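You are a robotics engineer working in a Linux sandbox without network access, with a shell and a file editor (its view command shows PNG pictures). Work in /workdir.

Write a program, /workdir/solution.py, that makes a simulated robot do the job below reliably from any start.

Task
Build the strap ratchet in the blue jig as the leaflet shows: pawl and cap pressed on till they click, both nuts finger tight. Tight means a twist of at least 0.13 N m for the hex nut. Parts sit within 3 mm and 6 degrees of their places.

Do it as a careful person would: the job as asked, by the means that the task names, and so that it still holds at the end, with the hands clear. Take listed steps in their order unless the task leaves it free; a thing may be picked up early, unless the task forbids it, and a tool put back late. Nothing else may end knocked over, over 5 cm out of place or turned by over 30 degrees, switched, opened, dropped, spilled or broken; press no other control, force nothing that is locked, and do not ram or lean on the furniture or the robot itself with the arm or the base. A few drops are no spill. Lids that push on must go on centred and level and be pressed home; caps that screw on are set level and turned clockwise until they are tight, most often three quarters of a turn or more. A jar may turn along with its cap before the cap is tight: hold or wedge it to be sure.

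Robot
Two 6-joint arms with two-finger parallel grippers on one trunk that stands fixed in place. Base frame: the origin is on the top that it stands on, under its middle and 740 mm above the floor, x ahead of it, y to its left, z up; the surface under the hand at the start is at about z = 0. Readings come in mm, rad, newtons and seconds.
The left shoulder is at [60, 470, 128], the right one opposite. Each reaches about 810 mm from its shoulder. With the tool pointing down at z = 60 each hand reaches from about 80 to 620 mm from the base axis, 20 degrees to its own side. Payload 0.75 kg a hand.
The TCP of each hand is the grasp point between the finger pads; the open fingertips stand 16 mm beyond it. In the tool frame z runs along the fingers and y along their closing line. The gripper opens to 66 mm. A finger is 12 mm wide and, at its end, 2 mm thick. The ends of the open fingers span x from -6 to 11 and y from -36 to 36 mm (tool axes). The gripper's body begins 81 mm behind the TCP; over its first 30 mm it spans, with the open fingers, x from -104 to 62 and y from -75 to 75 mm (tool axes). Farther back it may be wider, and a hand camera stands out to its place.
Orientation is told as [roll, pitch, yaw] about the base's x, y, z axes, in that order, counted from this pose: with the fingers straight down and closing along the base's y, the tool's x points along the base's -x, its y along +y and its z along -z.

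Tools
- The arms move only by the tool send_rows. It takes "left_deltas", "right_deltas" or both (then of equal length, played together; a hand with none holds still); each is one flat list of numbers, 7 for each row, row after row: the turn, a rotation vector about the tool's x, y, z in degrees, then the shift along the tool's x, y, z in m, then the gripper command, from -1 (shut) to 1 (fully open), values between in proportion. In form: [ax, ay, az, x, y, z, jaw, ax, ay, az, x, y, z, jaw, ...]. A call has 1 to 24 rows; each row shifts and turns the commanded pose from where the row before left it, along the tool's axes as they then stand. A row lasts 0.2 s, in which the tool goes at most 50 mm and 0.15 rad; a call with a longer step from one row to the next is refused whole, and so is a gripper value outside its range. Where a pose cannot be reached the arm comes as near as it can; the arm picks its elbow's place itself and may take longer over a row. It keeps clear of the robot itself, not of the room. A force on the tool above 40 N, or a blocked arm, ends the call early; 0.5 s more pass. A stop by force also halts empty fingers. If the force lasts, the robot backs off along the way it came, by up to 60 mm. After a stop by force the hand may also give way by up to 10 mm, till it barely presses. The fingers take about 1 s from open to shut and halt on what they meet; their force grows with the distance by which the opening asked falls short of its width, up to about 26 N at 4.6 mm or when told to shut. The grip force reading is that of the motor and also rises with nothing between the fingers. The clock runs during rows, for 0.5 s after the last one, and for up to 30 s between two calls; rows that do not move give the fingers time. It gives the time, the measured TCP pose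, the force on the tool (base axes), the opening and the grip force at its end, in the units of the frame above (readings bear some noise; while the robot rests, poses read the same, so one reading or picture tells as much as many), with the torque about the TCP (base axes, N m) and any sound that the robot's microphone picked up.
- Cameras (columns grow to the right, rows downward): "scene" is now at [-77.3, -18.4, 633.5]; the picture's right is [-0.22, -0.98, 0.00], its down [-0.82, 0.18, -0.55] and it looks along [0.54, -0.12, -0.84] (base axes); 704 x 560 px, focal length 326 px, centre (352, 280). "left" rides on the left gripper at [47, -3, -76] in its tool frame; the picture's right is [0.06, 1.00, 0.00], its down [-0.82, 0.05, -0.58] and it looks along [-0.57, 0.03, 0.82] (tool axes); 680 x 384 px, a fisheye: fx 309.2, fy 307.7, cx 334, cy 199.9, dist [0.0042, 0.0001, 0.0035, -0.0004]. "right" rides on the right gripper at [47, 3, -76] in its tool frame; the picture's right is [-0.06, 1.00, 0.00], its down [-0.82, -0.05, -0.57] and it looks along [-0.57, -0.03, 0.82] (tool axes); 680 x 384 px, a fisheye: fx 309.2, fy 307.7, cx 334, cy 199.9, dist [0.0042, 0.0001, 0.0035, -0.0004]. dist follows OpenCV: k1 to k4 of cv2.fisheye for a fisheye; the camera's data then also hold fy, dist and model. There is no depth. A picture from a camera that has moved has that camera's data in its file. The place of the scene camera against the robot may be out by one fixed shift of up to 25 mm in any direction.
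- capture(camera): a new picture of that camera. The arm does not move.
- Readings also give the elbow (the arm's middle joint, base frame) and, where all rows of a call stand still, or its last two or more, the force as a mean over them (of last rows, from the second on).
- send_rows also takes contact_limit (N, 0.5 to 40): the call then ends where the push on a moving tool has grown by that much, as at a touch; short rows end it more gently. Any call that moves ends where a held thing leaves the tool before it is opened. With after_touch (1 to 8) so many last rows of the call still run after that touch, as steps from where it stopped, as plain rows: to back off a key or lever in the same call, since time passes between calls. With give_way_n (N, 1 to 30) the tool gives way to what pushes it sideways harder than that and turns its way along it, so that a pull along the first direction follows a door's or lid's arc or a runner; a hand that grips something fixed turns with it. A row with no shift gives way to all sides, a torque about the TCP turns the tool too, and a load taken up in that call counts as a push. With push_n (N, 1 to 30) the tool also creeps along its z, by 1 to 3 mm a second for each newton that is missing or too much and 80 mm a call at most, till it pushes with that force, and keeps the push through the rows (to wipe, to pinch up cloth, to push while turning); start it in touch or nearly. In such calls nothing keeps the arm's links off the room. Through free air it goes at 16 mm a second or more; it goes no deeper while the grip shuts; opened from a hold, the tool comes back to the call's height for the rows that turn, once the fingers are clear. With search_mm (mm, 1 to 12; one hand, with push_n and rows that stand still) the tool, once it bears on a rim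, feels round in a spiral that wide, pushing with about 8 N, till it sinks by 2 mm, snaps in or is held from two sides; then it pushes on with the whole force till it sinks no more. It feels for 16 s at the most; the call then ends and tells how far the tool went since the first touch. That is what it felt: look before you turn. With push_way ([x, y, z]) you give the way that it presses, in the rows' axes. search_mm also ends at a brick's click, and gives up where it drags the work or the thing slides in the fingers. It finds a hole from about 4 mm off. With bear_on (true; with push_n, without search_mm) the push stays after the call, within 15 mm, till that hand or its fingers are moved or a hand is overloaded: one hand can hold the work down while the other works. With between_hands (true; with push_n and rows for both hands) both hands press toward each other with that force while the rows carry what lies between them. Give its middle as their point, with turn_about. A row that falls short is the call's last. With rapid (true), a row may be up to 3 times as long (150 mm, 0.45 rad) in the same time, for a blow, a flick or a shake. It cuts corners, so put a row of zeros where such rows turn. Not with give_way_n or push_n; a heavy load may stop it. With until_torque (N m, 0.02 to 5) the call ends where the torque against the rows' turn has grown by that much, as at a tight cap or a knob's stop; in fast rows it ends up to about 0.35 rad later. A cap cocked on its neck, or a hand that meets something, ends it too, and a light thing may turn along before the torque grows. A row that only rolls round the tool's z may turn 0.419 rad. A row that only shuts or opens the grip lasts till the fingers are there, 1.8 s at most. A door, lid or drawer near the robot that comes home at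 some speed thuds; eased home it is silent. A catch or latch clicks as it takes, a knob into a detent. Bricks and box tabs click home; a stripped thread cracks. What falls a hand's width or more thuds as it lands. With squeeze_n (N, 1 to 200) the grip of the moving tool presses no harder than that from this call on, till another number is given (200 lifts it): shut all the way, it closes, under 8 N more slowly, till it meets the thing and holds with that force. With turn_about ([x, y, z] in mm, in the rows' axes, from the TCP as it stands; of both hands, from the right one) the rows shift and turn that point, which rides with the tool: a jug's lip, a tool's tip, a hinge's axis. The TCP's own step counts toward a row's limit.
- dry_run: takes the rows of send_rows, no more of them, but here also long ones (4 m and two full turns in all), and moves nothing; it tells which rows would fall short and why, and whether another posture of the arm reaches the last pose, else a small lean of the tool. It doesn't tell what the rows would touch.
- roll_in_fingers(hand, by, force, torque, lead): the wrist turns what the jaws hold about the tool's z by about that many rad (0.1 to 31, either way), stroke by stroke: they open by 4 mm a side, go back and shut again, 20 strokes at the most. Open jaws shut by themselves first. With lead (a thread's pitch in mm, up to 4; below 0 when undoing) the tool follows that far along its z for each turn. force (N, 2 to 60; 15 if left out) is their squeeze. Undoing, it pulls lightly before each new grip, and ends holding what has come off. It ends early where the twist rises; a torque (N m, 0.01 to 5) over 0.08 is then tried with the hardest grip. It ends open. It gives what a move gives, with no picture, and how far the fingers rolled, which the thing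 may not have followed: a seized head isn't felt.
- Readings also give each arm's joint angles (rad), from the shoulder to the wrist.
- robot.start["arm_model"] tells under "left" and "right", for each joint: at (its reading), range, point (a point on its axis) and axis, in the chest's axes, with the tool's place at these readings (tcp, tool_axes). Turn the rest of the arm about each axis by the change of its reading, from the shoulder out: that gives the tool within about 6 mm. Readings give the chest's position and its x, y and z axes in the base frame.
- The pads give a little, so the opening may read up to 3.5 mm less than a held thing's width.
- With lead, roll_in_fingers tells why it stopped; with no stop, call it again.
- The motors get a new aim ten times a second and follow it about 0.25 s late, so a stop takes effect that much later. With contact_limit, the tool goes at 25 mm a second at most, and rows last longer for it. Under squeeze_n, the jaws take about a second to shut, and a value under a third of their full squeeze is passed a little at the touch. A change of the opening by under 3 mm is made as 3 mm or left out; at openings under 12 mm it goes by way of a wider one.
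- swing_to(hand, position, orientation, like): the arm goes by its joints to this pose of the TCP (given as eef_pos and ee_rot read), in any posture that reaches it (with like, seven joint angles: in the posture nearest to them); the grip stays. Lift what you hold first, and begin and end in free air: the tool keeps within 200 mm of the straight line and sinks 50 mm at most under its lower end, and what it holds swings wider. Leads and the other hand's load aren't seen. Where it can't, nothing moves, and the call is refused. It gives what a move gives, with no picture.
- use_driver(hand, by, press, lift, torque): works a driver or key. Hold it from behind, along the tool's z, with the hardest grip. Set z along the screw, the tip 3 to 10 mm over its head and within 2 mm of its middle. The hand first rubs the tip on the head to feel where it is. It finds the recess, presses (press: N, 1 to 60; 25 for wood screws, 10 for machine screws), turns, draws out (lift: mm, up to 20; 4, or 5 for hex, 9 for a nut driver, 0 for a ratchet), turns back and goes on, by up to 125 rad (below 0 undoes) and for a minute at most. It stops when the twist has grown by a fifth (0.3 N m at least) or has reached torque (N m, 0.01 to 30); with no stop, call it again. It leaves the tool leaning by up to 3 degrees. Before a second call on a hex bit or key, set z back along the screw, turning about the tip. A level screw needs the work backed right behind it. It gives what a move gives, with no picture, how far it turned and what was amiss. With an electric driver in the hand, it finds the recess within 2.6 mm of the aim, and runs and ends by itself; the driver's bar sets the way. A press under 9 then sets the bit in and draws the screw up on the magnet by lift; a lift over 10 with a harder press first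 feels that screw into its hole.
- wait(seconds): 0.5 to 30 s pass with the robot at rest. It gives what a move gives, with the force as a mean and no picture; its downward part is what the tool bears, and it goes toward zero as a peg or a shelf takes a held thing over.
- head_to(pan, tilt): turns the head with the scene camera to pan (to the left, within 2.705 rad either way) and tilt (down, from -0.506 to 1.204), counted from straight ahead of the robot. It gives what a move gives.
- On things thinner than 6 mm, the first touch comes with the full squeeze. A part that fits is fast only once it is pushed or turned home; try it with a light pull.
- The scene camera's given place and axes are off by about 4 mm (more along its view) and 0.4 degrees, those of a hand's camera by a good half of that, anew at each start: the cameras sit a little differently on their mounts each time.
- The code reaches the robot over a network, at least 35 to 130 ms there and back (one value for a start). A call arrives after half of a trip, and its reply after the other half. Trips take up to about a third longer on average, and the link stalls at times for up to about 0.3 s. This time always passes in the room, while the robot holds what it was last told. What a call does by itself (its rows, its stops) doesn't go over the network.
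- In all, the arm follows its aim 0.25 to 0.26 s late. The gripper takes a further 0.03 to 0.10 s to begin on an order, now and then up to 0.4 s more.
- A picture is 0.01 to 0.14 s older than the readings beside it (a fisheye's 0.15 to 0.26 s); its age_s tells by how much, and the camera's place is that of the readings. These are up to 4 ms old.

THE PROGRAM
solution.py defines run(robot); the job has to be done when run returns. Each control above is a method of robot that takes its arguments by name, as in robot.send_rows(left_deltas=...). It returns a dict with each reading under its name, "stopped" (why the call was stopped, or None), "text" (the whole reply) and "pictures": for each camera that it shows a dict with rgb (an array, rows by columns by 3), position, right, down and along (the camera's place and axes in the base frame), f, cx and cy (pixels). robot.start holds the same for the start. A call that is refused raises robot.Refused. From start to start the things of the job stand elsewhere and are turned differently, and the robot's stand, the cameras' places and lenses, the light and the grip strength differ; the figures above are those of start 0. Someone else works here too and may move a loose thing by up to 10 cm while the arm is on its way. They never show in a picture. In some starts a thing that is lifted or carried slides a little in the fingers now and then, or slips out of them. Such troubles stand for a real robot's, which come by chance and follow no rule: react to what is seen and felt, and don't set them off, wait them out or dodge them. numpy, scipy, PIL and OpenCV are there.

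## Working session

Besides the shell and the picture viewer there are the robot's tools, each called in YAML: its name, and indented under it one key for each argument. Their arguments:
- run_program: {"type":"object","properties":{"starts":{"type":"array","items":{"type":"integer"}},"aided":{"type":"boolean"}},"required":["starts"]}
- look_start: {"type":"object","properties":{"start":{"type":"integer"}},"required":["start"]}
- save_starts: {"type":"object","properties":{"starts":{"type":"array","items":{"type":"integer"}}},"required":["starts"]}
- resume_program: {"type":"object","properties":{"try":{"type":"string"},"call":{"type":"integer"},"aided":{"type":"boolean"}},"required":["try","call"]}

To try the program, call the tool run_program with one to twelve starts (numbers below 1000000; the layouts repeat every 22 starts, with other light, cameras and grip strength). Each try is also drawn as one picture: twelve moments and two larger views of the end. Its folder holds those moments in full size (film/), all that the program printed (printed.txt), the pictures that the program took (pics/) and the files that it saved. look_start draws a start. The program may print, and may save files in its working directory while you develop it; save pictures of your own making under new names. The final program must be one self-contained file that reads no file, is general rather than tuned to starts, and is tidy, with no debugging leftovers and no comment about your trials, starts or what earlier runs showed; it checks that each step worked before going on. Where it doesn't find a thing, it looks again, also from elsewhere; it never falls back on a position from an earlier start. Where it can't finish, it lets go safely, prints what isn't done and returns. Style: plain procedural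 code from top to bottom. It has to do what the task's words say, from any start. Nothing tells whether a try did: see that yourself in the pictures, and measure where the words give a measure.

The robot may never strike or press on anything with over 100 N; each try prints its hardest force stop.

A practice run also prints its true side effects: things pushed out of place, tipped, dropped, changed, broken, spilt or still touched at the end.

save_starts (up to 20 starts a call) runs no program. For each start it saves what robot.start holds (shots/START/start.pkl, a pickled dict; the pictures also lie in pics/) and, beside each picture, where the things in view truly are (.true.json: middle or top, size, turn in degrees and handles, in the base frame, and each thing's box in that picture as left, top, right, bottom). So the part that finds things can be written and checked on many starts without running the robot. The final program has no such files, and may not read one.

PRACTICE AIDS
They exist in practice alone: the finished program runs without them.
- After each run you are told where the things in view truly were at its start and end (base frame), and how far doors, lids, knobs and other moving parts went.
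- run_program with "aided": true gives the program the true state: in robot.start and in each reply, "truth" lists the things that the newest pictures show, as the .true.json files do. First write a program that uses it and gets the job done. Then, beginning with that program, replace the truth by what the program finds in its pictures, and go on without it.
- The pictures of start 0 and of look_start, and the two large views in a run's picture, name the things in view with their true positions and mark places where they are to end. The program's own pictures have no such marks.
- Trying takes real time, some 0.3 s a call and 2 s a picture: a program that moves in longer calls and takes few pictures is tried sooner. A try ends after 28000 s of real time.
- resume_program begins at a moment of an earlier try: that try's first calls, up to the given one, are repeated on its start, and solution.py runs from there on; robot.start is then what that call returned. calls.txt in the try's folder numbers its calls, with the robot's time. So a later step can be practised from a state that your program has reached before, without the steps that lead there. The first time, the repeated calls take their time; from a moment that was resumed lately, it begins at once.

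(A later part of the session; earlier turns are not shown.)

```bash
cd /workdir && cat src/a_geom.py src/b_parts.py
```

```text
import time
from itertools import product
from types import SimpleNamespace

import cv2
import numpy as np
from scipy.optimize import least_squares
from scipy.spatial import ConvexHull
from scipy.spatial.transform import Rotation

# Lengths are in mm and angles in rad. A pose is a 4 x 4 matrix.

X, Y, Z = np.eye(3)
ANY_TURN = np.arange(24) * np.pi / 12
HALF_TURNS = (0, np.pi)


# ---------------------------------------------------------------- poses

def pose(position=(0, 0, 0), turn=(0, 0, 0)):
    """The pose with this position and this rotation (vector or matrix)."""
    T = np.eye(4)
    turn = np.asarray(turn, float)
    T[:3, :3] = turn if turn.ndim == 2 else cv2.Rodrigues(turn)[0]
    T[:3, 3] = position
    return T


def inv(T):
    return pose(-T[:3, :3].T @ T[:3, 3], T[:3, :3].T)


def apply(T, points):
    return np.asarray(points, float) @ T[:3, :3].T + T[:3, 3]


def turn_of(T):
    return Rotation.from_matrix(T[:3, :3]).as_rotvec()


def six(T):
    """Shift and rotation vector of a pose."""
    return np.r_[T[:3, 3], turn_of(T)]


def yaw_of(T):
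    return np.arctan2(T[1, 0] - T[0, 1], T[0, 0] + T[1, 1])


def wrap(angle, period=2 * np.pi):
    return (angle + period / 2) % period - period / 2


def size(v):
    return np.linalg.norm(v, axis=-1)


def unit(v):
    return v / (size(v)[..., None] + 1e-12)


def moved(T, shift):
    return pose(shift) @ T


def about(point, turn):
    """The motion that turns things round this point."""
    return pose(point, turn) @ pose(-point)


def flat(x, y, z, yaw):
    """A level pose."""
    return pose((x, y, z), yaw * Z)


def levelled(T):
    return flat(*T[:3, 3], yaw_of(T))


def tilt_of(T):
    return np.arccos(np.clip(T[2, 2], -1, 1))


def spread(shift, turn):
    """A covariance from the standard deviations of a shift and of a turn."""
    return np.diag(np.r_[shift * np.ones(3), turn * np.ones(3)] ** 2)


def restate(covariance, T):
    """A covariance in the axes of a frame that stands at T, told in the axes in which T is given."""
    R = T[:3, :3]
    carry = np.block([[R, np.cross(T[:3, 3], R.T).T], [np.zeros((3, 3)), R]])
    return carry @ covariance @ carry.T


# ---------------------------------------------------------------- shapes

def circle(r, x=0.0, y=0.0, n=32):
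    a = np.arange(n) * 2 * np.pi / n
    return np.c_[x + r * np.cos(a), y + r * np.sin(a)]


def box(x0, x1, y0, y1):
    return np.array([[x0, y0], [x1, y0], [x1, y1], [x0, y1]], float)


def link(r0, r1, length):
    """The outline round two circles on the x axis."""
    a = np.arccos((r0 - r1) / length)
    big, small = np.linspace(a, 2 * np.pi - a, 21), np.linspace(-a, a, 17)
    return np.r_[np.c_[r0 * np.cos(big), r0 * np.sin(big)],
                 np.c_[length + r1 * np.cos(small), r1 * np.sin(small)]]


def segment(r, gap, side):
    """What is left of a disc on one side of a slot along x."""
    a = np.arcsin(gap / 2 / r)
    a = np.linspace(a, np.pi - a, 13)
    return side * np.c_[r * np.cos(a), r * np.sin(a)]


def level(outline, z):
    return np.c_[outline, np.full(len(outline), float(z))]


def hull(points, shrink=0.2):
    """The bounding planes of the convex hull, drawn in a little."""
    planes = np.unique(ConvexHull(points).equations.round(4), axis=0)
    planes[:, -1] += shrink
    return planes


def line(a, b, faces=(0, 0, 0, 0, 0, 0)):
    """Samples of an edge: point, step along it and, where it shows only as an outline, its two faces' normals."""
    n = max(1, int(size(b - a) / 2 + 0.37))
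    points = a + (np.arange(n)[:, None] + 0.5) / n * (b - a)
    return np.c_[points, np.tile(np.r_[(b - a) / n, faces], (n, 1))]


def loop(points):
    return np.vstack([line(a, b) for a, b in zip(points, np.roll(points, -1, 0))])


def prism(outline, z0, z1, holes=(), top=None, ends=(0, 1)):
    """An upright solid. top: its upper outline, where that differs; ends: which of its rims show as edges."""
    rims = level(outline, z0), level(outline if top is None else top, z1)
    edges = [loop(rims[i]) for i in ends]
    normals = unit(np.cross(np.roll(rims[0], -1, 0) - rims[0], rims[1] - rims[0]))
    for a, b, m, n in zip(*rims, normals, np.roll(normals, 1, 0)):
        edges.append(line(a, b, np.r_[m, n] * (m @ n > 0.85)))
    edges += [loop(level(hole, (z0, z1)[i])) for hole in holes for i in ends]
    corners = np.vstack(rims)
    holes = [np.insert(hull(hole, -0.2), 2, 0, axis=1) for hole in holes]
    return dict(corners=corners, planes=hull(corners), holes=holes, edges=np.vstack(edges))


def block(corners):
    """A convex solid that only hides what lies behind it."""
    corners = np.array(corners, float)
    return dict(corners=corners, planes=hull(corners), holes=[], edges=np.zeros((0, 12)))


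def rod(r, z0, z1, x=0.0, y=0.0, chamfer=0.0):
    """The solids of a round pin with a chamfered tip."""
    if not chamfer:
        return [prism(circle(r, x, y), z0, z1)]
    return [prism(circle(r, x, y), z0, z1 - chamfer),
            prism(circle(r, x, y), z1 - chamfer, z1, top=circle(r - chamfer, x, y), ends=(1,))]


def shape(solids, marks=()):
    """A part: its solids, and its edges together with those of flat marks on it."""
    corners = np.vstack([solid["corners"] for solid in solids])
    return dict(solids=solids, edges=np.vstack([solid["edges"] for solid in solids] + [loop(m) for m in marks]),
                corners=corners, middle=(corners.min(0) + corners.max(0)) / 2)


def joined(things):
    """One shape from several things, pairs of shape and pose."""
    solids, edges = [], []
    for part, T in things:
        solids += [dict(solid, corners=apply(T, solid["corners"]), planes=solid["planes"] @ inv(T),
                        holes=[hole @ inv(T) for hole in solid["holes"]]) for solid in part["solids"]]
        ways = part["edges"][:, 3:].reshape(-1, 3, 3) @ T[:3, :3].T
        edges.append(np.c_[apply(T, part["edges"][:, :3]), ways.reshape(-1, 9)])
    return dict(solids=solids, edges=np.vstack(edges), corners=np.vstack([solid["corners"] for solid in solids]))


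def hidden(points, eye, things):
    """Which of the points the things, pairs of shape and pose, hide from the eye."""
    result = np.zeros(len(points), bool)
    for part, T in things:
        start = apply(inv(T), eye)
        rays = apply(inv(T), points) - start
        ways = unit(rays)
        for solid in part["solids"]:
            middle = (solid["corners"].min(0) + solid["corners"].max(0)) / 2
            near = size(np.cross(ways, middle - start)) < size(solid["corners"] - middle).max()
            near = np.flatnonzero(near & ~result)
            if not len(near):
                continue
            planes = solid["planes"]
            rate = rays[near] @ planes[:, :3].T + 1e-12
            t = -(planes[:, :3] @ start + planes[:, 3]) / rate
            enter = np.where(rate < 0, t, 0).max(1).clip(0)
            leave = np.where(rate > 0, t, 1).min(1).clip(None, 1)
            hit = enter < leave
            for hole in solid["holes"]:
                a, b = (((start + k[:, None] * rays[near]) @ hole[:, :3].T + hole[:, 3]).max(1) < 0
                        for k in (enter, leave))
                hit &= ~(a & b)
            result[near[hit]] = True
    return result


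# ---------------------------------------------------------------- pictures

# What has been worked out from the picture that was used last.
latest = {}


def camera_pose(picture):
    axes = np.array([picture["right"], picture["down"], picture["along"]], float).T
    return pose(picture["position"], Rotation.from_matrix(axes).as_matrix())


def pixels(picture, points):
    """Where points, given in the camera's axes, lie in the picture."""
    if picture.get("model") == "fisheye":
        r = np.hypot(points[..., 0], points[..., 1]) + 1e-9
        a, k = np.arctan2(r, points[..., 2]), picture["dist"]
        scale = a * (1 + a * a * (k[0] + a * a * (k[1] + a * a * (k[2] + a * a * k[3])))) / r
    else:
        scale = 1 / np.maximum(points[..., 2], 1e-3)
    focal = [picture["f"], picture.get("fy", picture["f"])]
    return points[..., :2] * scale[..., None] * focal + [picture["cx"], picture["cy"]]


def sample(image, uv):
    """The image's values at these places; nothing outside it."""
    places = uv.reshape(-1, 2).astype(np.float32)
    count = len(places)
    places = np.r_[places, np.zeros((-count % 1024 or 1024, 2), np.float32)].reshape(-1, 1024, 2)
    values = cv2.remap(image, places, None, cv2.INTER_LINEAR)
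    return values.reshape(-1, *image.shape[2:])[:count].reshape(uv.shape[:-1] + image.shape[2:])


def in_picture(picture, uv, margin=4):
    height, width = picture["rgb"].shape[:2]
    inside = (uv > margin).all(-1) & (uv[..., 0] < width - 1 - margin) & (uv[..., 1] < height - 1 - margin)
    if picture.get("model") == "fisheye":
        inside &= size(uv - [picture["cx"], picture["cy"]]) < 322
    return inside


def tones_of(picture):
    """The picture's brightness and colour as three planes, scaled by its overall brightness."""
    if latest.get("rgb") is not picture["rgb"]:
        rgb = cv2.GaussianBlur(picture["rgb"].astype(np.float32), (0, 0), 0.5)
        red, green, blue = np.moveaxis(rgb / (np.median(rgb) + 10), -1, 0)
        tones = np.dstack([(red + green + blue) / 3, 1.2 * (red - green), 1.2 * (green - blue)])
        latest.clear()
        latest.update(rgb=picture["rgb"], tones=tones.astype(np.float32))
    return latest["tones"]


def visible_edges(picture, part, T, others):
    """Points and tangents, in the part's axes, of the edges that show when it stands at T before the camera."""
    edges = part["edges"]
    sight = apply(inv(T), np.zeros(3)) - edges[:, :3]
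    edges = edges[(sight * edges[:, 6:9]).sum(1) * (sight * edges[:, 9:12]).sum(1) <= 0]
    points = apply(T, edges[:, :3])
    keep = in_picture(picture, pixels(picture, points)) & (points[:, 2] > 10)
    keep &= size(np.cross(unit(points), unit(edges[:, 3:6]) @ T[:3, :3].T)) > 0.25
    edges, points = edges[keep], points[keep]
    edges = edges[~hidden(points, np.zeros(3), [(part, T)] + list(others))]
    return edges[:, :3], edges[:, 3:6]


def project_edges(picture, T, points, tangents):
    """The edge samples' places in the picture, their normals there and their weights by length."""
    uv = pixels(picture, apply(T, points))
    along = pixels(picture, apply(T, points + 0.1 * tangents)) - uv
    return uv, unit(along)[:, ::-1] * [1, -1], np.minimum(size(along) * 10 / 3.5, 1.2)


def edge_steps(picture, uv, normals, reach, keep=3):
    """Offsets along each normal, in pixels, and strengths of the strongest changes in the picture."""
    offsets = np.arange(-reach - 1, reach + 1.01, 0.5)
    across = uv[:, None] + offsets[:, None] * normals[:, None]
    along = (normals[:, ::-1] * [1, -1])[:, None]
    profile = sum(sample(tones_of(picture), across + k * along) for k in (-1.5, -0.5, 0.5, 1.5)) / 4
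    change = size(profile[:, 3:] - profile[:, :-3])
    before, here, after = change[:, :-2], change[:, 1:-1], change[:, 2:]
    light = (profile[:, 4:-1, 0] + profile[:, 1:-4, 0]) / 2 + 0.3
    peaks = np.where((here > before) & (here >= after), here / light, 0)
    places = offsets[1:-4] + 0.75 + 0.25 * (after - before) / np.maximum(2 * here - before - after, 1e-6)
    best = np.argsort(-peaks, 1)[:, :keep]
    return np.take_along_axis(places, best, 1), np.take_along_axis(peaks, best, 1)


def edge_weight(strength):
    return np.clip((strength - 0.03) / 0.12, 0, 1) * np.clip(strength / 0.4, 0.3, 1) ** 0.5


def edge_rates(picture, T, points, normals):
    """How far each sample moves along its normal for a small shift and turn of the part in its own axes."""
    base = pixels(picture, apply(T, points))
    rates = np.stack([((pixels(picture, apply(T, points + 0.1 * axis)) - base) * normals).sum(1) / 0.1
                      for axis in (X, Y, Z)], 1)
    return np.c_[rates, np.cross(points, rates)]


def refine(picture, part, T, others, expected, doubt, reaches=(5, 3, 2)):
    """Fits the part's edges to the picture, from T. expected, doubt: the pose known beforehand and its
    covariance in the part's axes. Returns the pose, its covariance and the share of edges that were found."""
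    firm = np.linalg.inv(doubt)
    total, found = firm, 0.0
    for reach in reaches:
        points, tangents = visible_edges(picture, part, T, others)
        if len(points) < 8:
            return T, doubt, 0.0
        uv, normals, lengths = project_edges(picture, T, points, tangents)
        places, strengths = edge_steps(picture, uv, normals, reach)
        rates, weights = edge_rates(picture, T, points, normals), edge_weight(strengths)
        off, step = six(inv(expected) @ T), np.zeros(6)
        for width in np.geomspace(0.6 * reach, max(0.2 * reach, 0.5), 6):
            miss = places - (rates @ step)[:, None]
            odds = weights * np.exp(-0.5 * (miss / width) ** 2)
            odds *= odds / (odds.sum(1, keepdims=True) + 0.05) * lengths[:, None] / width ** 2 * 0.4
            total = firm + rates.T @ (odds.sum(1)[:, None] * rates)
            step += np.linalg.solve(total, rates.T @ (odds * miss).sum(1) - firm @ (off + step))
        T = T @ pose(step[:3], step[3:])
        found = ((np.abs(miss) < 1.0) & (strengths > 0.06)).any(1) @ lengths / lengths.sum()
    return T, np.linalg.inv(total), found


# ---------------------------------------------------------------- the parts
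# A part's origin is under its bore. The jig's origin is on the table under its socket, with x toward the handle end.

def jig_shape():
    solids = [prism(box(-135, 149.5, -39.7, 39.7), 0, 9.5),
              prism(circle(21), 9.5, 14.3, ends=(0,)),
              prism(circle(21), 14.3, 23.5, holes=[circle(15.35)], ends=(1,)),
              prism(box(-115.8, -84.9, -24.8, 24.8), 9.5, 32.2),
              prism(box(99.5, 129.9, -24.8, 24.8), 9.5, 24)]
    for side in (1, -1):
        solids += rod(2.8, 32.2, 39.4, -100, side * 19.2, 2) + rod(2.8, 24, 31.2, 115, side * 19.2, 2)
        solids += [prism(circle(4.8, x, side * 31), 9.5, 11.7, ends=(1,)) for x in (-125, 140)]
    return shape(solids, [level(circle(15.35), 14.3), level(box(-77.2, -26.9, -38.1, -25.8), 10.5),
                          level(box(34.8, 84.9, -38.1, -25.8), 10.5)])


def spool_shape():
    solids = [prism(circle(15.05), 0, 9.8)]
    for side in (1, -1):
        half = segment(11.1, 5, side)
        solids += [prism(half, 9.8, 94.7, ends=(0,)), prism(half, 94.7, 98, top=segment(9.55, 8.3, side), ends=(1,))]
    return shape(solids)


def wheel_shape():
    a = np.arange(14)[:, None] * np.pi / 7 + [0, 0.022, 0.23]
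    teeth = np.c_[np.cos(a.ravel()), np.sin(a.ravel())] * np.tile([24.95, 21.1, 23.45], 14)[:, None]
    return shape([prism(teeth, 0, 4, holes=[segment(11.4, 3.3, side) for side in (1, -1)])])


def stud(x, top):
    """A stud with its threaded, chamfered end."""
    return [prism(circle(5.9, x), 4, top - 17.5), prism(circle(5.8, x), top - 17.5, top - 1.6, ends=()),
            prism(circle(5.8, x), top - 1.6, top, top=circle(4.95, x), ends=(1,))]


JIG = jig_shape()
HANDLE_OUTLINE, FRAME_OUTLINE = link(20.1, 15.1, 115), link(21.05, 15.05, 100)
CAP_MOUTH = level(circle(11.4), 0)
SHAPES = {
    "spool": spool_shape(),
    "lower handle arm": shape([prism(HANDLE_OUTLINE, 0, 4, holes=[circle(11.45)]),
                               prism(box(26.1, 61.3, -9, 9), 4, 7.4)] + stud(115, 93)),
    "wheel": wheel_shape(),
    "lower frame plate": shape([prism(FRAME_OUTLINE, 0, 4, holes=[circle(11.45)]),
                                prism(box(22, 25.8, -16.9, 16.9), 4, 57.8)] + stud(100, 76)),
    "grip": shape([prism(circle(13.9), 0, 70, holes=[circle(6.2)])]),
    "sleeve": shape([prism(circle(9.45), 0, 54, holes=[circle(6.3)])]),
    "upper frame plate": shape([prism(FRAME_OUTLINE, 0, 4, holes=[circle(11.45), circle(6.45, 100)])]
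                               + rod(3, 4, 14, 55, -4, 1.3)),
    "upper handle arm": shape([prism(HANDLE_OUTLINE, 0, 4, holes=[circle(11.45), circle(6.45, 115)])]),
    "cap": shape([prism(circle(15.35), 0, 11.1), prism(circle(15.35), 11.1, 13, top=circle(6), ends=())], [CAP_MOUTH]),
    "pawl": shape([prism(circle(8.9), 0, 12.9, holes=[circle(3.1)]),
                   prism(np.array([[0.7, -7.3], [30, -13.9], [28.2, -7.5], [5.2, 5.7]]), 0, 3.8)]),
    "nut": shape([prism(circle(11, n=6), 0, 12, holes=[circle(6)])]),
}

# A spool that has fallen over rolls till its slot is at the side, where it does not show.
LYING_SPOOL = shape([prism(circle(15.05), 0, 9.8), prism(circle(10.9), 9.8, 94.7, ends=(0,)),
                     prism(circle(10.9), 94.7, 98, top=circle(9.3), ends=(1,))])

LEAFLET = shape([block([(x, y, z) for x in (-215, 215) for y, z in ((-108, 0), (29, 268), (97, 0))])])
BOARD = shape([prism(box(-105, 105, -125, 125), 0, 9)] + rod(15, 9, 21, -60) + rod(15, 9, 21, 40)
              + rod(4.5, 9, 27, -70, 80) + rod(4.5, 9, 27, 70, 80))
REST = shape([prism(box(-90, 90, -150, 150), 0, 8)] + [prism(box(x - 5, x + 5, -148, 148), 8, 21) for x in (-50, 51)])
POLE = shape(rod(50, 0, 22) + rod(28, 22, 700))
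ARM_BASE = shape(rod(108, 0, 15) + rod(70, 15, 170))


# ---------------------------------------------------------------- the gripper, in the tool's axes

def finger_shape(side):
    blade = [(9.6, -0.5, 16.5), (-1.8, -0.5, 16.5), (9.6, 2.5, 16.5), (-1.8, 2.5, 16.5),
             (21, 3, -45), (21, 29, -45), (-19.5, 3, -45), (-19.5, 29, -45)]
    root = [(x, y, z) for x, z in ((-19.5, -45), (21, -36), (28, -44), (28, -55), (15, -81), (-35, -81))
            for y in (4, 30)]
    return shape([block(np.array(corners) * [1, side, 1]) for corners in (blade, root)])


def fingertips_shape(opening):
    outline = np.array([(13.15, 9.75, -5), (9.08, 0, 15.8), (-1.27, 0, 15.8), (-8.5, 1.5, -10)]) + opening / 2 * Y
    edges = [line(a, b) for tip in (outline, outline * [1, -1, 1]) for a, b in zip(tip, tip[1:])]
    return dict(solids=[], edges=np.vstack(edges), corners=outline)


FINGERS = {side: finger_shape(side) for side in (1, -1)}
BODY = shape([block(list(product(x, y, z))) for x, y, z in (((-45, 62), (-75, 75), (-81, -120)),
                                                            ((-104, -45), (-35, 35), (-90, -140)),
                                                            ((34, 60), (-16, 16), (-66, -81)),
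                                                            ((-40, 40), (-40, 40), (-120, -240)))])


def fingers(T, opening):
    """The two fingers, as pairs of shape and pose, of a tool at T."""
    return [(FINGERS[side], T @ pose(side * opening / 2 * Y)) for side in (1, -1)]


def skin(part, step):
    """Points all over a shape, about `step` apart."""
    points = []
    for solid in part["solids"]:
        for a, b, c in solid["corners"][ConvexHull(solid["corners"]).simplices]:
            k = np.linspace(0, 1, int(2 * max(size(a - b), size(a - c)) / step) + 2)
            points += [a + u * (b - a) + v * (c - a) for u in k for v in k if u + v < 1.001]
    points = np.array(points)
    return points[np.unique((points / step * 1.4).round(), axis=0, return_index=True)[1]]


FINGER_SKIN, BODY_SKIN = skin(FINGERS[1], 6), skin(BODY, 16)


def gripper_points(opening):
    finger = FINGER_SKIN + opening / 2 * Y
    return np.vstack([finger, finger * [1, -1, 1], BODY_SKIN])


def clearance(points, things, enough=30.0):
    """How far the points stay from the things, pairs of shape and pose, up to `enough`."""
    for part, T in things:
        local = apply(inv(T), points)
        local = local[((local > part["corners"].min(0) - enough) & (local < part["corners"].max(0) + enough)).all(1)]
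        for solid in part["solids"] if len(local) else ():
            near = ((local > solid["corners"].min(0) - enough) & (local < solid["corners"].max(0) + enough)).all(1)
            if near.any():
                enough = min(enough, (local[near] @ solid["planes"][:, :3].T + solid["planes"][:, 3]).max(1).min())
    return enough
```

```bash
cd /workdir && cat src/c_arm.py src/d_look.py
```

```text
# ---------------------------------------------------------------- the arms
# The joints' zero points are off by some degrees. `told` poses are as the robot reads and takes them; all other poses
# are corrected by the offsets that calibrate() finds.

UPPER_ARM, FOREARM, HAND = 305.94, 299.9, 199.7
DOWN = np.diag([-1.0, 1, -1])
OPEN = 66.0
LIMITS = np.array([3.03, 1.41, 2.89, 3.03, 2.18, 3.03])
# How far ahead each joint has to be asked when it turns forward and back. Shoulder and elbow sag and have much play,
# so the tool comes to its place only where both turn forward at the end.
AHEAD_ON, AHEAD_BACK = np.array([[0, -3, -3, 0, 0, 0], [0, -36, -20, 0, 0, 0]]) / 1000

robot = None
arms = {}
cell = SimpleNamespace(sounds="")


class Trouble(Exception):
    """A step did not go as it should, and may be tried again."""


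class Failure(Exception):
    """The job cannot go on."""


def forward(arm, q):
    """The tool's pose at these joint angles."""
    return (pose(arm.shoulder, q[0] * Z) @ pose(turn=q[1] * Y) @ pose(UPPER_ARM * Z, q[2] * Y)
            @ pose(FOREARM * Z, q[3] * Z) @ pose(turn=q[4] * Y) @ pose(HAND * Z, q[5] * Z))


def joints(arm, T):
    """The joint angles, elbow up, for a pose of the tool or for each of many."""
    wrist = T[..., :3, 3] - HAND * T[..., :3, 2] - arm.shoulder
    waist, slope = np.arctan2(wrist[..., 1], wrist[..., 0]), np.arctan2(size(wrist[..., :2]), wrist[..., 2])
    far = size(wrist)
    upper = slope - np.arccos(np.clip((UPPER_ARM ** 2 + far ** 2 - FOREARM ** 2) / (2 * UPPER_ARM * far), -1, 1))
    fore = slope + np.arccos(np.clip((FOREARM ** 2 + far ** 2 - UPPER_ARM ** 2) / (2 * FOREARM * far), -1, 1))
    R = Rotation.from_euler("yz", np.c_[np.ravel(fore), np.ravel(waist)]).inv().as_matrix()
    R = R.reshape(T[..., :3, :3].shape) @ T[..., :3, :3]
    return np.array([waist, upper, fore - upper, np.arctan2(R[..., 1, 2], R[..., 0, 2]),
                     np.arccos(np.clip(R[..., 2, 2], -1, 1)), np.arctan2(R[..., 2, 1], -R[..., 2, 0])])


def strain(arm, T):
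    """How ill a pose, or each of many, suits the arm: infinite where it is out of reach."""
    _, shoulder, elbow, twist, wrist, roll = np.abs(joints(arm, T))
    fits = (shoulder < 1.36) & (elbow > 0.3) & (elbow < 2.8) & (twist < 1.5) & (abs(wrist - 1.2) < 0.9) & (roll < 2.9)
    cost = 3 * (1.2 - elbow).clip(0) ** 2 + 3 * (elbow - 2.3).clip(0) + (roll - 2.4).clip(0)
    return np.where(fits, cost + 0.5 * twist ** 2 + 0.03 * roll ** 2, np.inf)


def told_pose(reply, hand):
    return pose(reply[hand + "_eef_pos"], Rotation.from_euler("xyz", reply[hand + "_ee_rot"]).as_matrix() @ DOWN)


def tool(arm):
    """Where the tool is."""
    return forward(arm, joints(arm, arm.told) + arm.offsets)


def goal(arm):
    """Where the tool is asked to be."""
    return forward(arm, joints(arm, arm.aim) + arm.offsets)


def set_up(start):
    cell.reply = start
    for hand in ("left", "right"):
        told = told_pose(start, hand)
        shoulder = start["chest position"] + np.array(start["arm_model"][hand]["point"][1], float)
        mount = inv(told) @ camera_pose(start["pictures"][hand])
        arms[hand] = SimpleNamespace(hand=hand, side=np.sign(shoulder[1]), shoulder=shoulder, told=told, aim=told,
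                                     offsets=np.zeros(6), told_mount=mount, mount=mount, jaw=OPEN,
                                     opening=start[hand + "_width"], held=None, grasp=None)
    for arm in arms.values():
        aim_anew(arm)
    cell.furniture = [(POLE, np.eye(4))] + [(ARM_BASE, pose(arm.shoulder * [1, 1, 0])) for arm in arms.values()]
    cell.assembly, cell.built, cell.loose, cell.stands, cell.sightings = JIG, [], [], [], []


def take_in(reply, arm=None):
    """Notes the readings of a reply. Returns whether the arm's move was cut short."""
    for each in arms.values():
        each.told, each.opening = told_pose(reply, each.hand), reply[each.hand + "_width"]
        each.force = np.array(reply[each.hand + "_force"], float)
    cell.reply = reply
    cell.sounds += reply.get("heard") or ""
    short = bool(reply["stopped"]) or any("out of reach" in key for key in reply)
    if short and arm:
        arm.aim, arm.unsure = arm.told, True
    return short


def aim_anew(arm):
    """Asks for the pose that is read. After a stop or a push it is not known to the millimetre what was asked last."""
    position, orientation = cell.reply[arm.hand + "_eef_pos"], cell.reply[arm.hand + "_ee_rot"]
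    arm.aim, arm.unsure = arm.told, False
    take_in(robot.swing_to(hand=arm.hand, position=position, orientation=orientation,
                           like=cell.reply[arm.hand + "_joint angles"]))


def rows_for(arm, start, aims):
    rows = []
    for a, b in zip([start] + aims, aims):
        step = six(inv(a) @ b)
        rows += [*np.degrees(step[3:]), *step[:3] / 1000, 2 * arm.jaw / OPEN - 1]
    return {arm.hand + "_deltas": [float(value) for value in rows]}


def send(arm, path, rest=2, **options):
    """Leads the tool through these poses, one to a row, and lets it come to rest. Returns whether it got there."""
    aims = [forward(arm, np.clip(joints(arm, T) - arm.offsets, -3.03, LIMITS)) for T in path + path[-1:] * rest]
    while aims:
        reply = robot.send_rows(**rows_for(arm, arm.aim, aims[:24]), **options)
        arm.aim, aims = aims[:24][-1], aims[24:]
        short = take_in(reply, arm)
        if arm.held and (arm.opening < arm.held.width - 5 or "left the tool" in (reply["stopped"] or "")):
            name, arm.held, cell.spot = arm.held.name, None, tool(arm)[:3, 3]
            raise Trouble(f"the {name} slipped out of the fingers")
        if short:
            return False
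    return True


def straight(a, b, step=30.0):
    """Poses along the straight line from a to b."""
    turn = turn_of(inv(a) @ b)
    n = int(max(size(b[:3, 3] - a[:3, 3]) / step, size(turn) / 0.12)) + 1
    return [moved(a @ pose(turn=turn * k / n), (b[:3, 3] - a[:3, 3]) * k / n) for k in range(1, n + 1)]


def thinned(path, step):
    """The poses, one to a row, that follow a path."""
    steps = [six(inv(p) @ q) for p, q in zip(path, path[1:])]
    effort = np.cumsum([0] + [max(size(s[:3]) / step, size(s[3:]) / 0.12) + 1e-6 for s in steps])
    poses = []
    for k in np.interp(np.linspace(0, effort[-1], int(effort[-1]) + 2)[1:], effort, np.arange(len(path))):
        i = min(int(k), len(steps) - 1)
        poses.append(path[i] @ pose(steps[i][:3] * (k - i), steps[i][3:] * (k - i)))
    return poses


def move(arm, T, step=30.0, **options):
    return send(arm, straight(goal(arm), T, step), **options)


def shift(arm, by, step=30.0, **options):
    return move(arm, moved(goal(arm), by), step, **options)


def follow(arm, path, rest=2):
    """Leads the tool along the path from where it is. Each joint is asked to run ahead by as much as it trails."""
    qs, aims = np.array([joints(arm, T) for T in [tool(arm)] + path]), [goal(arm)]
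    turns = np.diff(qs, axis=0)
    for q, turn in zip(qs, np.vstack([turns[:1], turns])):
        back = AHEAD_BACK * [1, size((forward(arm, q)[:3, 3] - arm.shoulder)[:2]) / 500, 1, 1, 1, 1]
        aims += straight(aims[-1], forward(arm, q + np.where(turn > 0, AHEAD_ON, back)), 46)
    if not send(arm, aims[1:], rest):
        raise Trouble(f"the {arm.hand} arm was stopped on its way")


def set_jaw(arm, opening, **options):
    arm.jaw = float(np.clip(opening, 0, OPEN))
    send(arm, [goal(arm)], **options)


def raised(arm, T, height):
    """The pose above T at this height, swung and drawn in so far that the shoulder turns forward on the way down."""
    up = max(height - T[2, 3], 0)
    most, inward = joints(arm, T)[1] - 0.0007 * min(up, 50) + 1e-6, unit((arm.shoulder - T[:3, 3]) * [1, 1, 0])
    T = moved(T, up * Z)
    for _ in range(900):
        _, shoulder, elbow, _, wrist, _ = joints(arm, T)
        if elbow > 0.25 and shoulder < most and wrist < 2.11:
            break
        share = np.clip(up / 40 - 1.5, 0, 1) * (wrist < 2.11)
        T = moved(about(T[:3, 3], 0.002 * (1 - 0.7 * share) * np.cross(Z, inward)) @ T, share * inward)
    return T


def descent(arm, T, height):
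    """The poses, one to a row, down from this height to T, slowing down at the end."""
    return [raised(arm, T, T[2, 3] + up) for up in [*np.arange(height - T[2, 3], 40, -18), 30, 18, 9, 3, 0]]


def come_to(arm, T):
    """Comes down to T, from a little above it."""
    if arm.unsure:
        rise(arm, 25)
    path = descent(arm, T, tool(arm)[2, 3])
    follow(arm, straight(tool(arm), path[0], 12) + path[1:])


def rise(arm, by):
    now = tool(arm)
    follow(arm, thinned([raised(arm, now, now[2, 3] + z) for z in np.linspace(0, by, 12)], 12))
    if arm.unsure:
        aim_anew(arm)


def route(arm, a, b, height, tuck):
    """The poses up from a, across at this height by an even turn of the joints, and down to b. With tuck the hand is
    drawn in toward the shoulder by that share on the way."""
    up, down = [raised(arm, a, z) for z in np.linspace(a[2, 3], max(height, a[2, 3]), 12)], descent(arm, b, height)
    ends, across = [np.r_[joints(arm, T), T[2, 3]] for T in (up[-1], down[0])], []
    for k in np.linspace(0, 1, 40):
        *q, z = ends[0] + (ends[1] - ends[0]) * k
        T = forward(arm, q)
        inward = (arm.shoulder - T[:3, 3]) * [1, 1, 0] * tuck * min(1, 6 * k, 6 - 6 * k)
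        across.append(raised(arm, moved(T, (z - T[2, 3]) * Z + inward), 0))
    return thinned([a] + up, 25) + thinned(across, 36) + down[1:]


def leeway(arm, path, enough=25.0):
    """How far the hand and what it holds stay from the furniture at each pose of a path."""
    points = gripper_points(arm.jaw)
    if arm.held:
        points = np.r_[points, apply(arm.grasp, arm.held.shape["corners"])]
    return np.array([clearance(apply(T, points), cell.furniture, enough) for T in path])


def travel(arm, T, height=170.0):
    """Goes up, across with the hand and what it holds above this height, and down to T, round the furniture."""
    if arm.held:
        height = max(height, 145 + max(U[2, 3] - apply(U @ arm.grasp, arm.held.shape["corners"])[:, 2].min()
                                       for U in (tool(arm), T)))
    if size((T - tool(arm))[:2, 3]) < 20 and size(turn_of(inv(T) @ tool(arm))) < 0.15:
        return follow(arm, straight(tool(arm), T, 14))
    routes, enough = [], leeway(arm, [tool(arm), T]).min() - 2
    for more, tuck in ((0, 0), (0, 0.15), (60, 0), (0, 0.3), (60, 0.3), (140, 0)):
        path = route(arm, tool(arm), T, height + more, tuck)
        routes.append((leeway(arm, path).min(), path))
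        if routes[-1][0] >= enough:
            break
    gap, path = max(routes, key=lambda found: found[0])
    if len(routes) > 1: say("   route", len(routes), "gap %.0f of %.0f" % (gap, enough))  #D
    if gap < min(enough, 3):
        raise Trouble(f"the {arm.hand} arm finds no free way")
    follow(arm, path)


def park(arm):
    turn = Rotation.from_euler("z", arm.side * 0.45).as_matrix() @ DOWN
    travel(arm, pose(arm.shoulder * [1, 1, 0] + (230, arm.side * 110, 260), turn))


def use(arm):
    """Gets the other arm out of this one's way."""
    for other in arms.values():
        if other is not arm and tool(other)[1, 3] * other.side < 560:
            park(other)


def steer(arm, T, point):
    """One small move of the tool's `point` toward where it lies at T: sideways by the wrist, down by the shoulder."""
    now = tool(arm)
    q, asked, to, used = joints(arm, now), joints(arm, goal(arm)), apply(T, point), [1, 3, 4, 5]

    def miss(turns):
        U = forward(arm, q + turns)
        return np.r_[to - apply(U, point), turn_of(T @ inv(U))[2]]

    need = np.zeros(6)
    rates = np.array([miss(need) - miss(1e-4 * e) for e in np.eye(6)[used]]).T * 1e4
    need[used] = np.linalg.solve(rates, miss(need))
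    if need[1] < 0.001:
        need[1], need[3:] = 0, np.linalg.solve(rates[[0, 1, 3], 1:], miss(0)[[0, 1, 3]])
    else:
        need[1] += max(q[1] - asked[1] - 0.008, 0)
    return move(arm, forward(arm, asked + need), 8)


def wiggle(arm, radius):
    """Leads the fingertips round in a small circle, by the wrist."""
    start, angles = goal(arm), np.arange(14) * np.pi / 4
    turns = radius / HAND * np.minimum(angles / 2 + 0.5, 1)[:, None] * np.c_[np.cos(angles), np.sin(angles), 0 * angles]
    send(arm, [start @ about(-HAND * Z, turn) for turn in turns] + [start])


def lag(arm):
    """How far the tool stays above where it is asked to be: a measure of how hard it bears on something."""
    return tool(arm)[2, 3] - goal(arm)[2, 3]


# ---------------------------------------------------------------- measuring

def look(arm):
    """A new picture of the hand's camera, with the camera's pose and the fingers that hide a part of it."""
    time.sleep(0.15)
    picture = robot.capture(camera=arm.hand)["pictures"][arm.hand]
    return dict(picture, hand=arm.hand, joints=joints(arm, arm.told), eye=tool(arm) @ arm.mount,
                cover=fingers(inv(arm.mount), arm.opening))


def before_camera(picture, things):
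    return picture["cover"] + [(part, inv(picture["eye"]) @ T) for part, T in things]


def sheen(picture, T):
    """The share of the spool's shaft, at T before the camera, that has a pale ridge. When it lies, its sides mirror
    the table and have weak edges."""
    axis, across = apply(T, np.arange(16, 95, 4)[:, None] * Z), unit(np.cross(T[:3, 3], T[:3, 2]))
    uv = pixels(picture, axis[:, None] + np.array([-17, -8.5, 8.5, 17, -4, 0, 4])[:, None] * across)
    blue, shown = sample(picture["rgb"][..., 2].astype(np.float32), uv), in_picture(picture, uv).all(1)
    paler = blue[:, 4:].max(1)[:, None] > [1.25, 1.08, 1.08, 1.25] * blue[:, :4]
    return paler.mean(1) ** 2 @ shown / max(shown.sum(), 1)


def measure(picture, part, T, doubt, others=(), reaches=(5, 3, 2), start=None):
    """Fits a part that is expected at T. Returns its pose, the covariance and the share of its edges found."""
    view = inv(picture["eye"])
    fit, covariance, found = refine(picture, part, view @ (T if start is None else start),
                                    before_camera(picture, others), view @ T, doubt, reaches)
    if part is LYING_SPOOL and found:
        found = 0.4 * found + 0.65 * sheen(picture, fit)
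    return picture["eye"] @ fit, covariance, found


def gradients(picture):
    """The products of the picture's slopes, from which the contrast across any direction follows."""
    tones = tones_of(picture)
    if "slopes" not in latest:
        soft = cv2.GaussianBlur(tones, (0, 0), 1.2)
        gx, gy = (cv2.Sobel(soft, cv2.CV_32F, *order) / 8 for order in ((1, 0), (0, 1)))
        latest["slopes"] = np.dstack([(gx * gx).sum(2), 2 * (gx * gy).sum(2), (gy * gy).sum(2)])
    return latest["slopes"]


def search(picture, part, guesses, reach, others=()):
    """Slides each guess over the picture by up to `reach` pixels. Returns scores and poses, the best first."""
    steps = np.arange(-reach, reach + 1, 2.0)
    slides = np.array(list(product(steps, steps)))
    cover, results = before_camera(picture, others), []
    for guess in guesses:
        T = inv(picture["eye"]) @ guess
        points, tangents = visible_edges(picture, part, T, cover)
        if len(points) < 8:
            continue
        some = np.linspace(0, len(points) - 1, min(len(points), 130 if reach else 900)).astype(int)
        uv, n, lengths = project_edges(picture, T, points[some], tangents[some])
        slopes = sample(gradients(picture), uv + slides[:, None])
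        contrast = np.sqrt(np.einsum("ijk,jk->ij", slopes, np.c_[n[:, 0] ** 2, n.prod(1), n[:, 1] ** 2]).clip(0))
        scores = contrast / (contrast + 0.03) @ lengths / lengths.sum()
        middle = apply(T, points.mean(0))
        ways = np.cross(unit(middle), [X, Y])
        rates = pixels(picture, middle + np.cross(ways, middle) * 1e-3) - pixels(picture, middle)
        turn = np.linalg.solve(rates.T * 1e3, slides[scores.argmax()]) @ ways
        results.append((scores.max(), picture["eye"] @ pose(turn=turn) @ T))
    return sorted(results, key=lambda result: -result[0])


def nearer(picture, T, middle, factor):
    """The pose with its point `middle` at another distance from the camera."""
    return moved(T, (apply(T, middle) - picture["eye"][:3, 3]) * (factor - 1))


# ---------------------------------------------------------------- calibration

def overview():
    """Finds the blue jig and the leaflet's page with the scene camera, to within some centimetres."""
    for pan, tilt in ((0, 1.0), (0.3, 0.9), (-0.3, 0.9)):
        robot.head_to(pan=pan, tilt=tilt)
        time.sleep(0.2)
        picture = robot.capture(camera="scene")["pictures"]["scene"]
        keep("scene", dict(picture, eye=camera_pose(picture)))  #D
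        cell.jig = cell.jig_guess = jig_in_scene(picture)
        if cell.jig is not None:
            cell.furniture.append((LEAFLET, leaflet_in_scene(picture)))
            return
    raise Trouble("the jig is not in sight")


def scene_values(picture, image, points):
    return sample(image, pixels(picture, apply(inv(camera_pose(picture)), points)))


def jig_in_scene(picture):
    grid = np.stack(np.meshgrid(np.arange(100, 560, 2.0), np.arange(-400, 400, 2.0), 12.0), -1)[:, :, 0]
    red, green, blue = np.moveaxis(scene_values(picture, picture["rgb"], grid).astype(float), -1, 0)
    count, labels = cv2.connectedComponents(((blue > 1.2 * red) & (blue > 1.05 * green)).astype(np.uint8))
    for k in range(1, count):
        middle, sides, angle = cv2.minAreaRect(grid[labels == k][:, :2].astype(np.float32))
        if 240 < max(sides) < 330 and 55 < min(sides) < 130:
            yaw = wrap(np.radians(angle + 90 * (sides[1] > sides[0])) + np.pi / 2, np.pi) - np.pi / 2
            return flat(*middle, 0, yaw) @ pose(-7 * X)
    return None


def leaflet_in_scene(picture):
    """The pose at which the page is white inside its border and not outside of it."""
    tones = cv2.GaussianBlur(tones_of(picture), (0, 0), 1.5)
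    paper = (tones[..., 0] - 2.5 * np.abs(tones[..., 1])).clip(0.3, 1.2)
    inner, outer = (loop(np.array([(-210, -97, 0), (210, -97, 0), (210, 37, 265), (-210, 37, 265)])
                         + k * np.array([(1, 0.45, 0.9), (-1, 0.45, 0.9), (-1, -0.45, -0.9), (1, -0.45, -0.9)]))[::9, :3]
                    for k in (7, -7))
    places = np.array(list(product(range(420, 800, 6), range(-400, 400, 6), [0])))
    best = (-np.inf, None)
    for yaw in np.radians(np.arange(-114, -65, 3)):
        inside, outside = (scene_values(picture, paper, places[:, None] + apply(flat(0, 0, 0, yaw), points)).mean(1)
                           for points in (inner, outer))
        k = np.argmax(inside - outside)
        best = max(best, ((inside - outside)[k], flat(*places[k], yaw)), key=lambda result: result[0])
    return best[1]


def viewpoint(arm, point, yaw, distance, lean=0.0, aside=0.0, slant=0.3):
    """A tool pose from which the camera sees the point at this distance, `slant` rad off the tool's axis, swung
    toward the shoulder as far as the arm and the furniture ask; None if there is none."""
    R = Rotation.from_euler("xyz", (aside, -lean, yaw)).as_matrix() @ DOWN
    wish = pose(point - R @ (arm.mount[:3, 3] + distance * np.array([-np.sin(slant), 0, np.cos(slant)])), R)
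    for swing in np.arange(0, 0.8, 0.1):
        T = raised(arm, about(point, swing * np.cross(unit((point - arm.shoulder) * [1, 1, 0]), Z)) @ wish, 150)
        if strain(arm, T) < np.inf and leeway(arm, [T], 40)[0] > 30:
            return T
    return None


def bearing(arm, point):
    return np.arctan2(*(point - arm.shoulder)[1::-1])


def find_mount(arm, pictures):
    """Finds the camera's place on the gripper from the open fingertips."""
    tips, told, results = fingertips_shape(arm.opening), inv(arm.told_mount), []
    for picture in pictures:
        picture = dict(picture, eye=np.eye(4), cover=[])
        guess = search(picture, tips, [moved(told, k * Z) for k in (-6, -3, 0, 3, 6)], 22)[0][1]
        guess = pose(guess[:3, 3], told[:3, :3])
        fit, _, found = measure(picture, tips, told, spread(3.5, 0.003), reaches=(6, 4, 2), start=guess)
        results.append((found, six(inv(told) @ fit)))
    fit = np.median([fit for found, fit in results if found >= np.median([r[0] for r in results])], 0)
    arm.tip_mount = arm.mount = inv(told @ pose(fit[:3], fit[3:]))


def fit_arms():
    """Fits the joints' offsets, the cameras' mounts and the jig's pose to all the sightings of the jig."""
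    doubts = np.r_[25, 25, 3, 0.1, np.tile([0.015] * 3 + [0.04] * 3 + [0.5] * 3 + [0.003] * 3, 2)]

    def unpack(u):
        v = u * doubts
        cell.jig = flat(*(cell.jig_guess[:3, 3] + v[:3]), yaw_of(cell.jig_guess) + v[3])
        for arm, w in zip(arms.values(), v[4:].reshape(2, 12)):
            arm.offsets, arm.mount = w[:6], getattr(arm, "tip_mount", arm.told_mount) @ pose(w[6:9], w[9:])

    def misses(u):
        unpack(u)
        return np.concatenate([u] + [
            weight @ six(inv(forward(arms[hand], q + arms[hand].offsets) @ arms[hand].mount @ seen) @ cell.jig)
            for hand, q, seen, weight in cell.sightings])

    unpack(least_squares(misses, np.zeros(len(doubts)), loss="soft_l1", f_scale=2, ftol=1e-4).x)


def sight_jig(arm, picture, sure):
    """Adds the jig's pose in this picture to the sightings."""
    turns, factors = ((0,), (1,)) if sure else (np.arange(-3, 4) * 0.03, (0.93, 0.965, 1, 1.035, 1.07))
    fits = []
    for way in (0,) if cell.sightings else HALF_TURNS:
        guesses = [nearer(picture, cell.jig @ about(7 * X, (a + way) * Z), 15 * Z, k) for a in turns for k in factors]
        fits += [measure(picture, JIG, T, spread(20, 0.15), reaches=(7, 5, 3, 2))
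                 for _, T in search(picture, JIG, guesses, 30 if sure else 64)[:3]]
    T, covariance, found = max(fits, key=lambda fit: fit[2], default=(None, None, 0))
    say("sight", arm.hand, np.array([fit[2] for fit in fits])); keep("sight", picture)  #D
    if found > 0.6:
        if T[:3, 0] @ cell.jig_guess[:3, 0] < 0:
            cell.jig_guess = cell.jig_guess @ about(7 * X, np.pi * Z)
        weight = np.linalg.cholesky(np.linalg.inv(covariance + spread(0.5, 0.003))).T
        cell.sightings.append((arm.hand, joints(arm, arm.told), inv(picture["eye"]) @ T, weight))
        fit_arms()
    return found > 0.6


def calibrate(arm):
    """Looks at the jig from several sides to learn the arm's offsets."""
    pictures, seen = [], 0
    for yaw, lean, aside, distance in ((0, 0, 0, 290), (0.9, 0.2, 0, 240), (0.3, -0.15, 0.3, 220), (-0.9, 0.2, 0, 240),
                                       (-0.3, 0.5, -0.3, 220), (0, 0.1, 0, 200)):
        middle = apply(cell.jig, (7, 0, 15))
        T = viewpoint(arm, middle, bearing(arm, middle) / 2 + yaw, distance, lean, aside)
        if T is not None:
            travel(arm, T)
            pictures.append(look(arm))
            seen += sight_jig(arm, pictures[-1], seen > 1)
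    if seen < 3:
        raise Trouble(f"the {arm.hand} camera does not find the jig")
    find_mount(arm, pictures)
    fit_arms()
    return pictures
```

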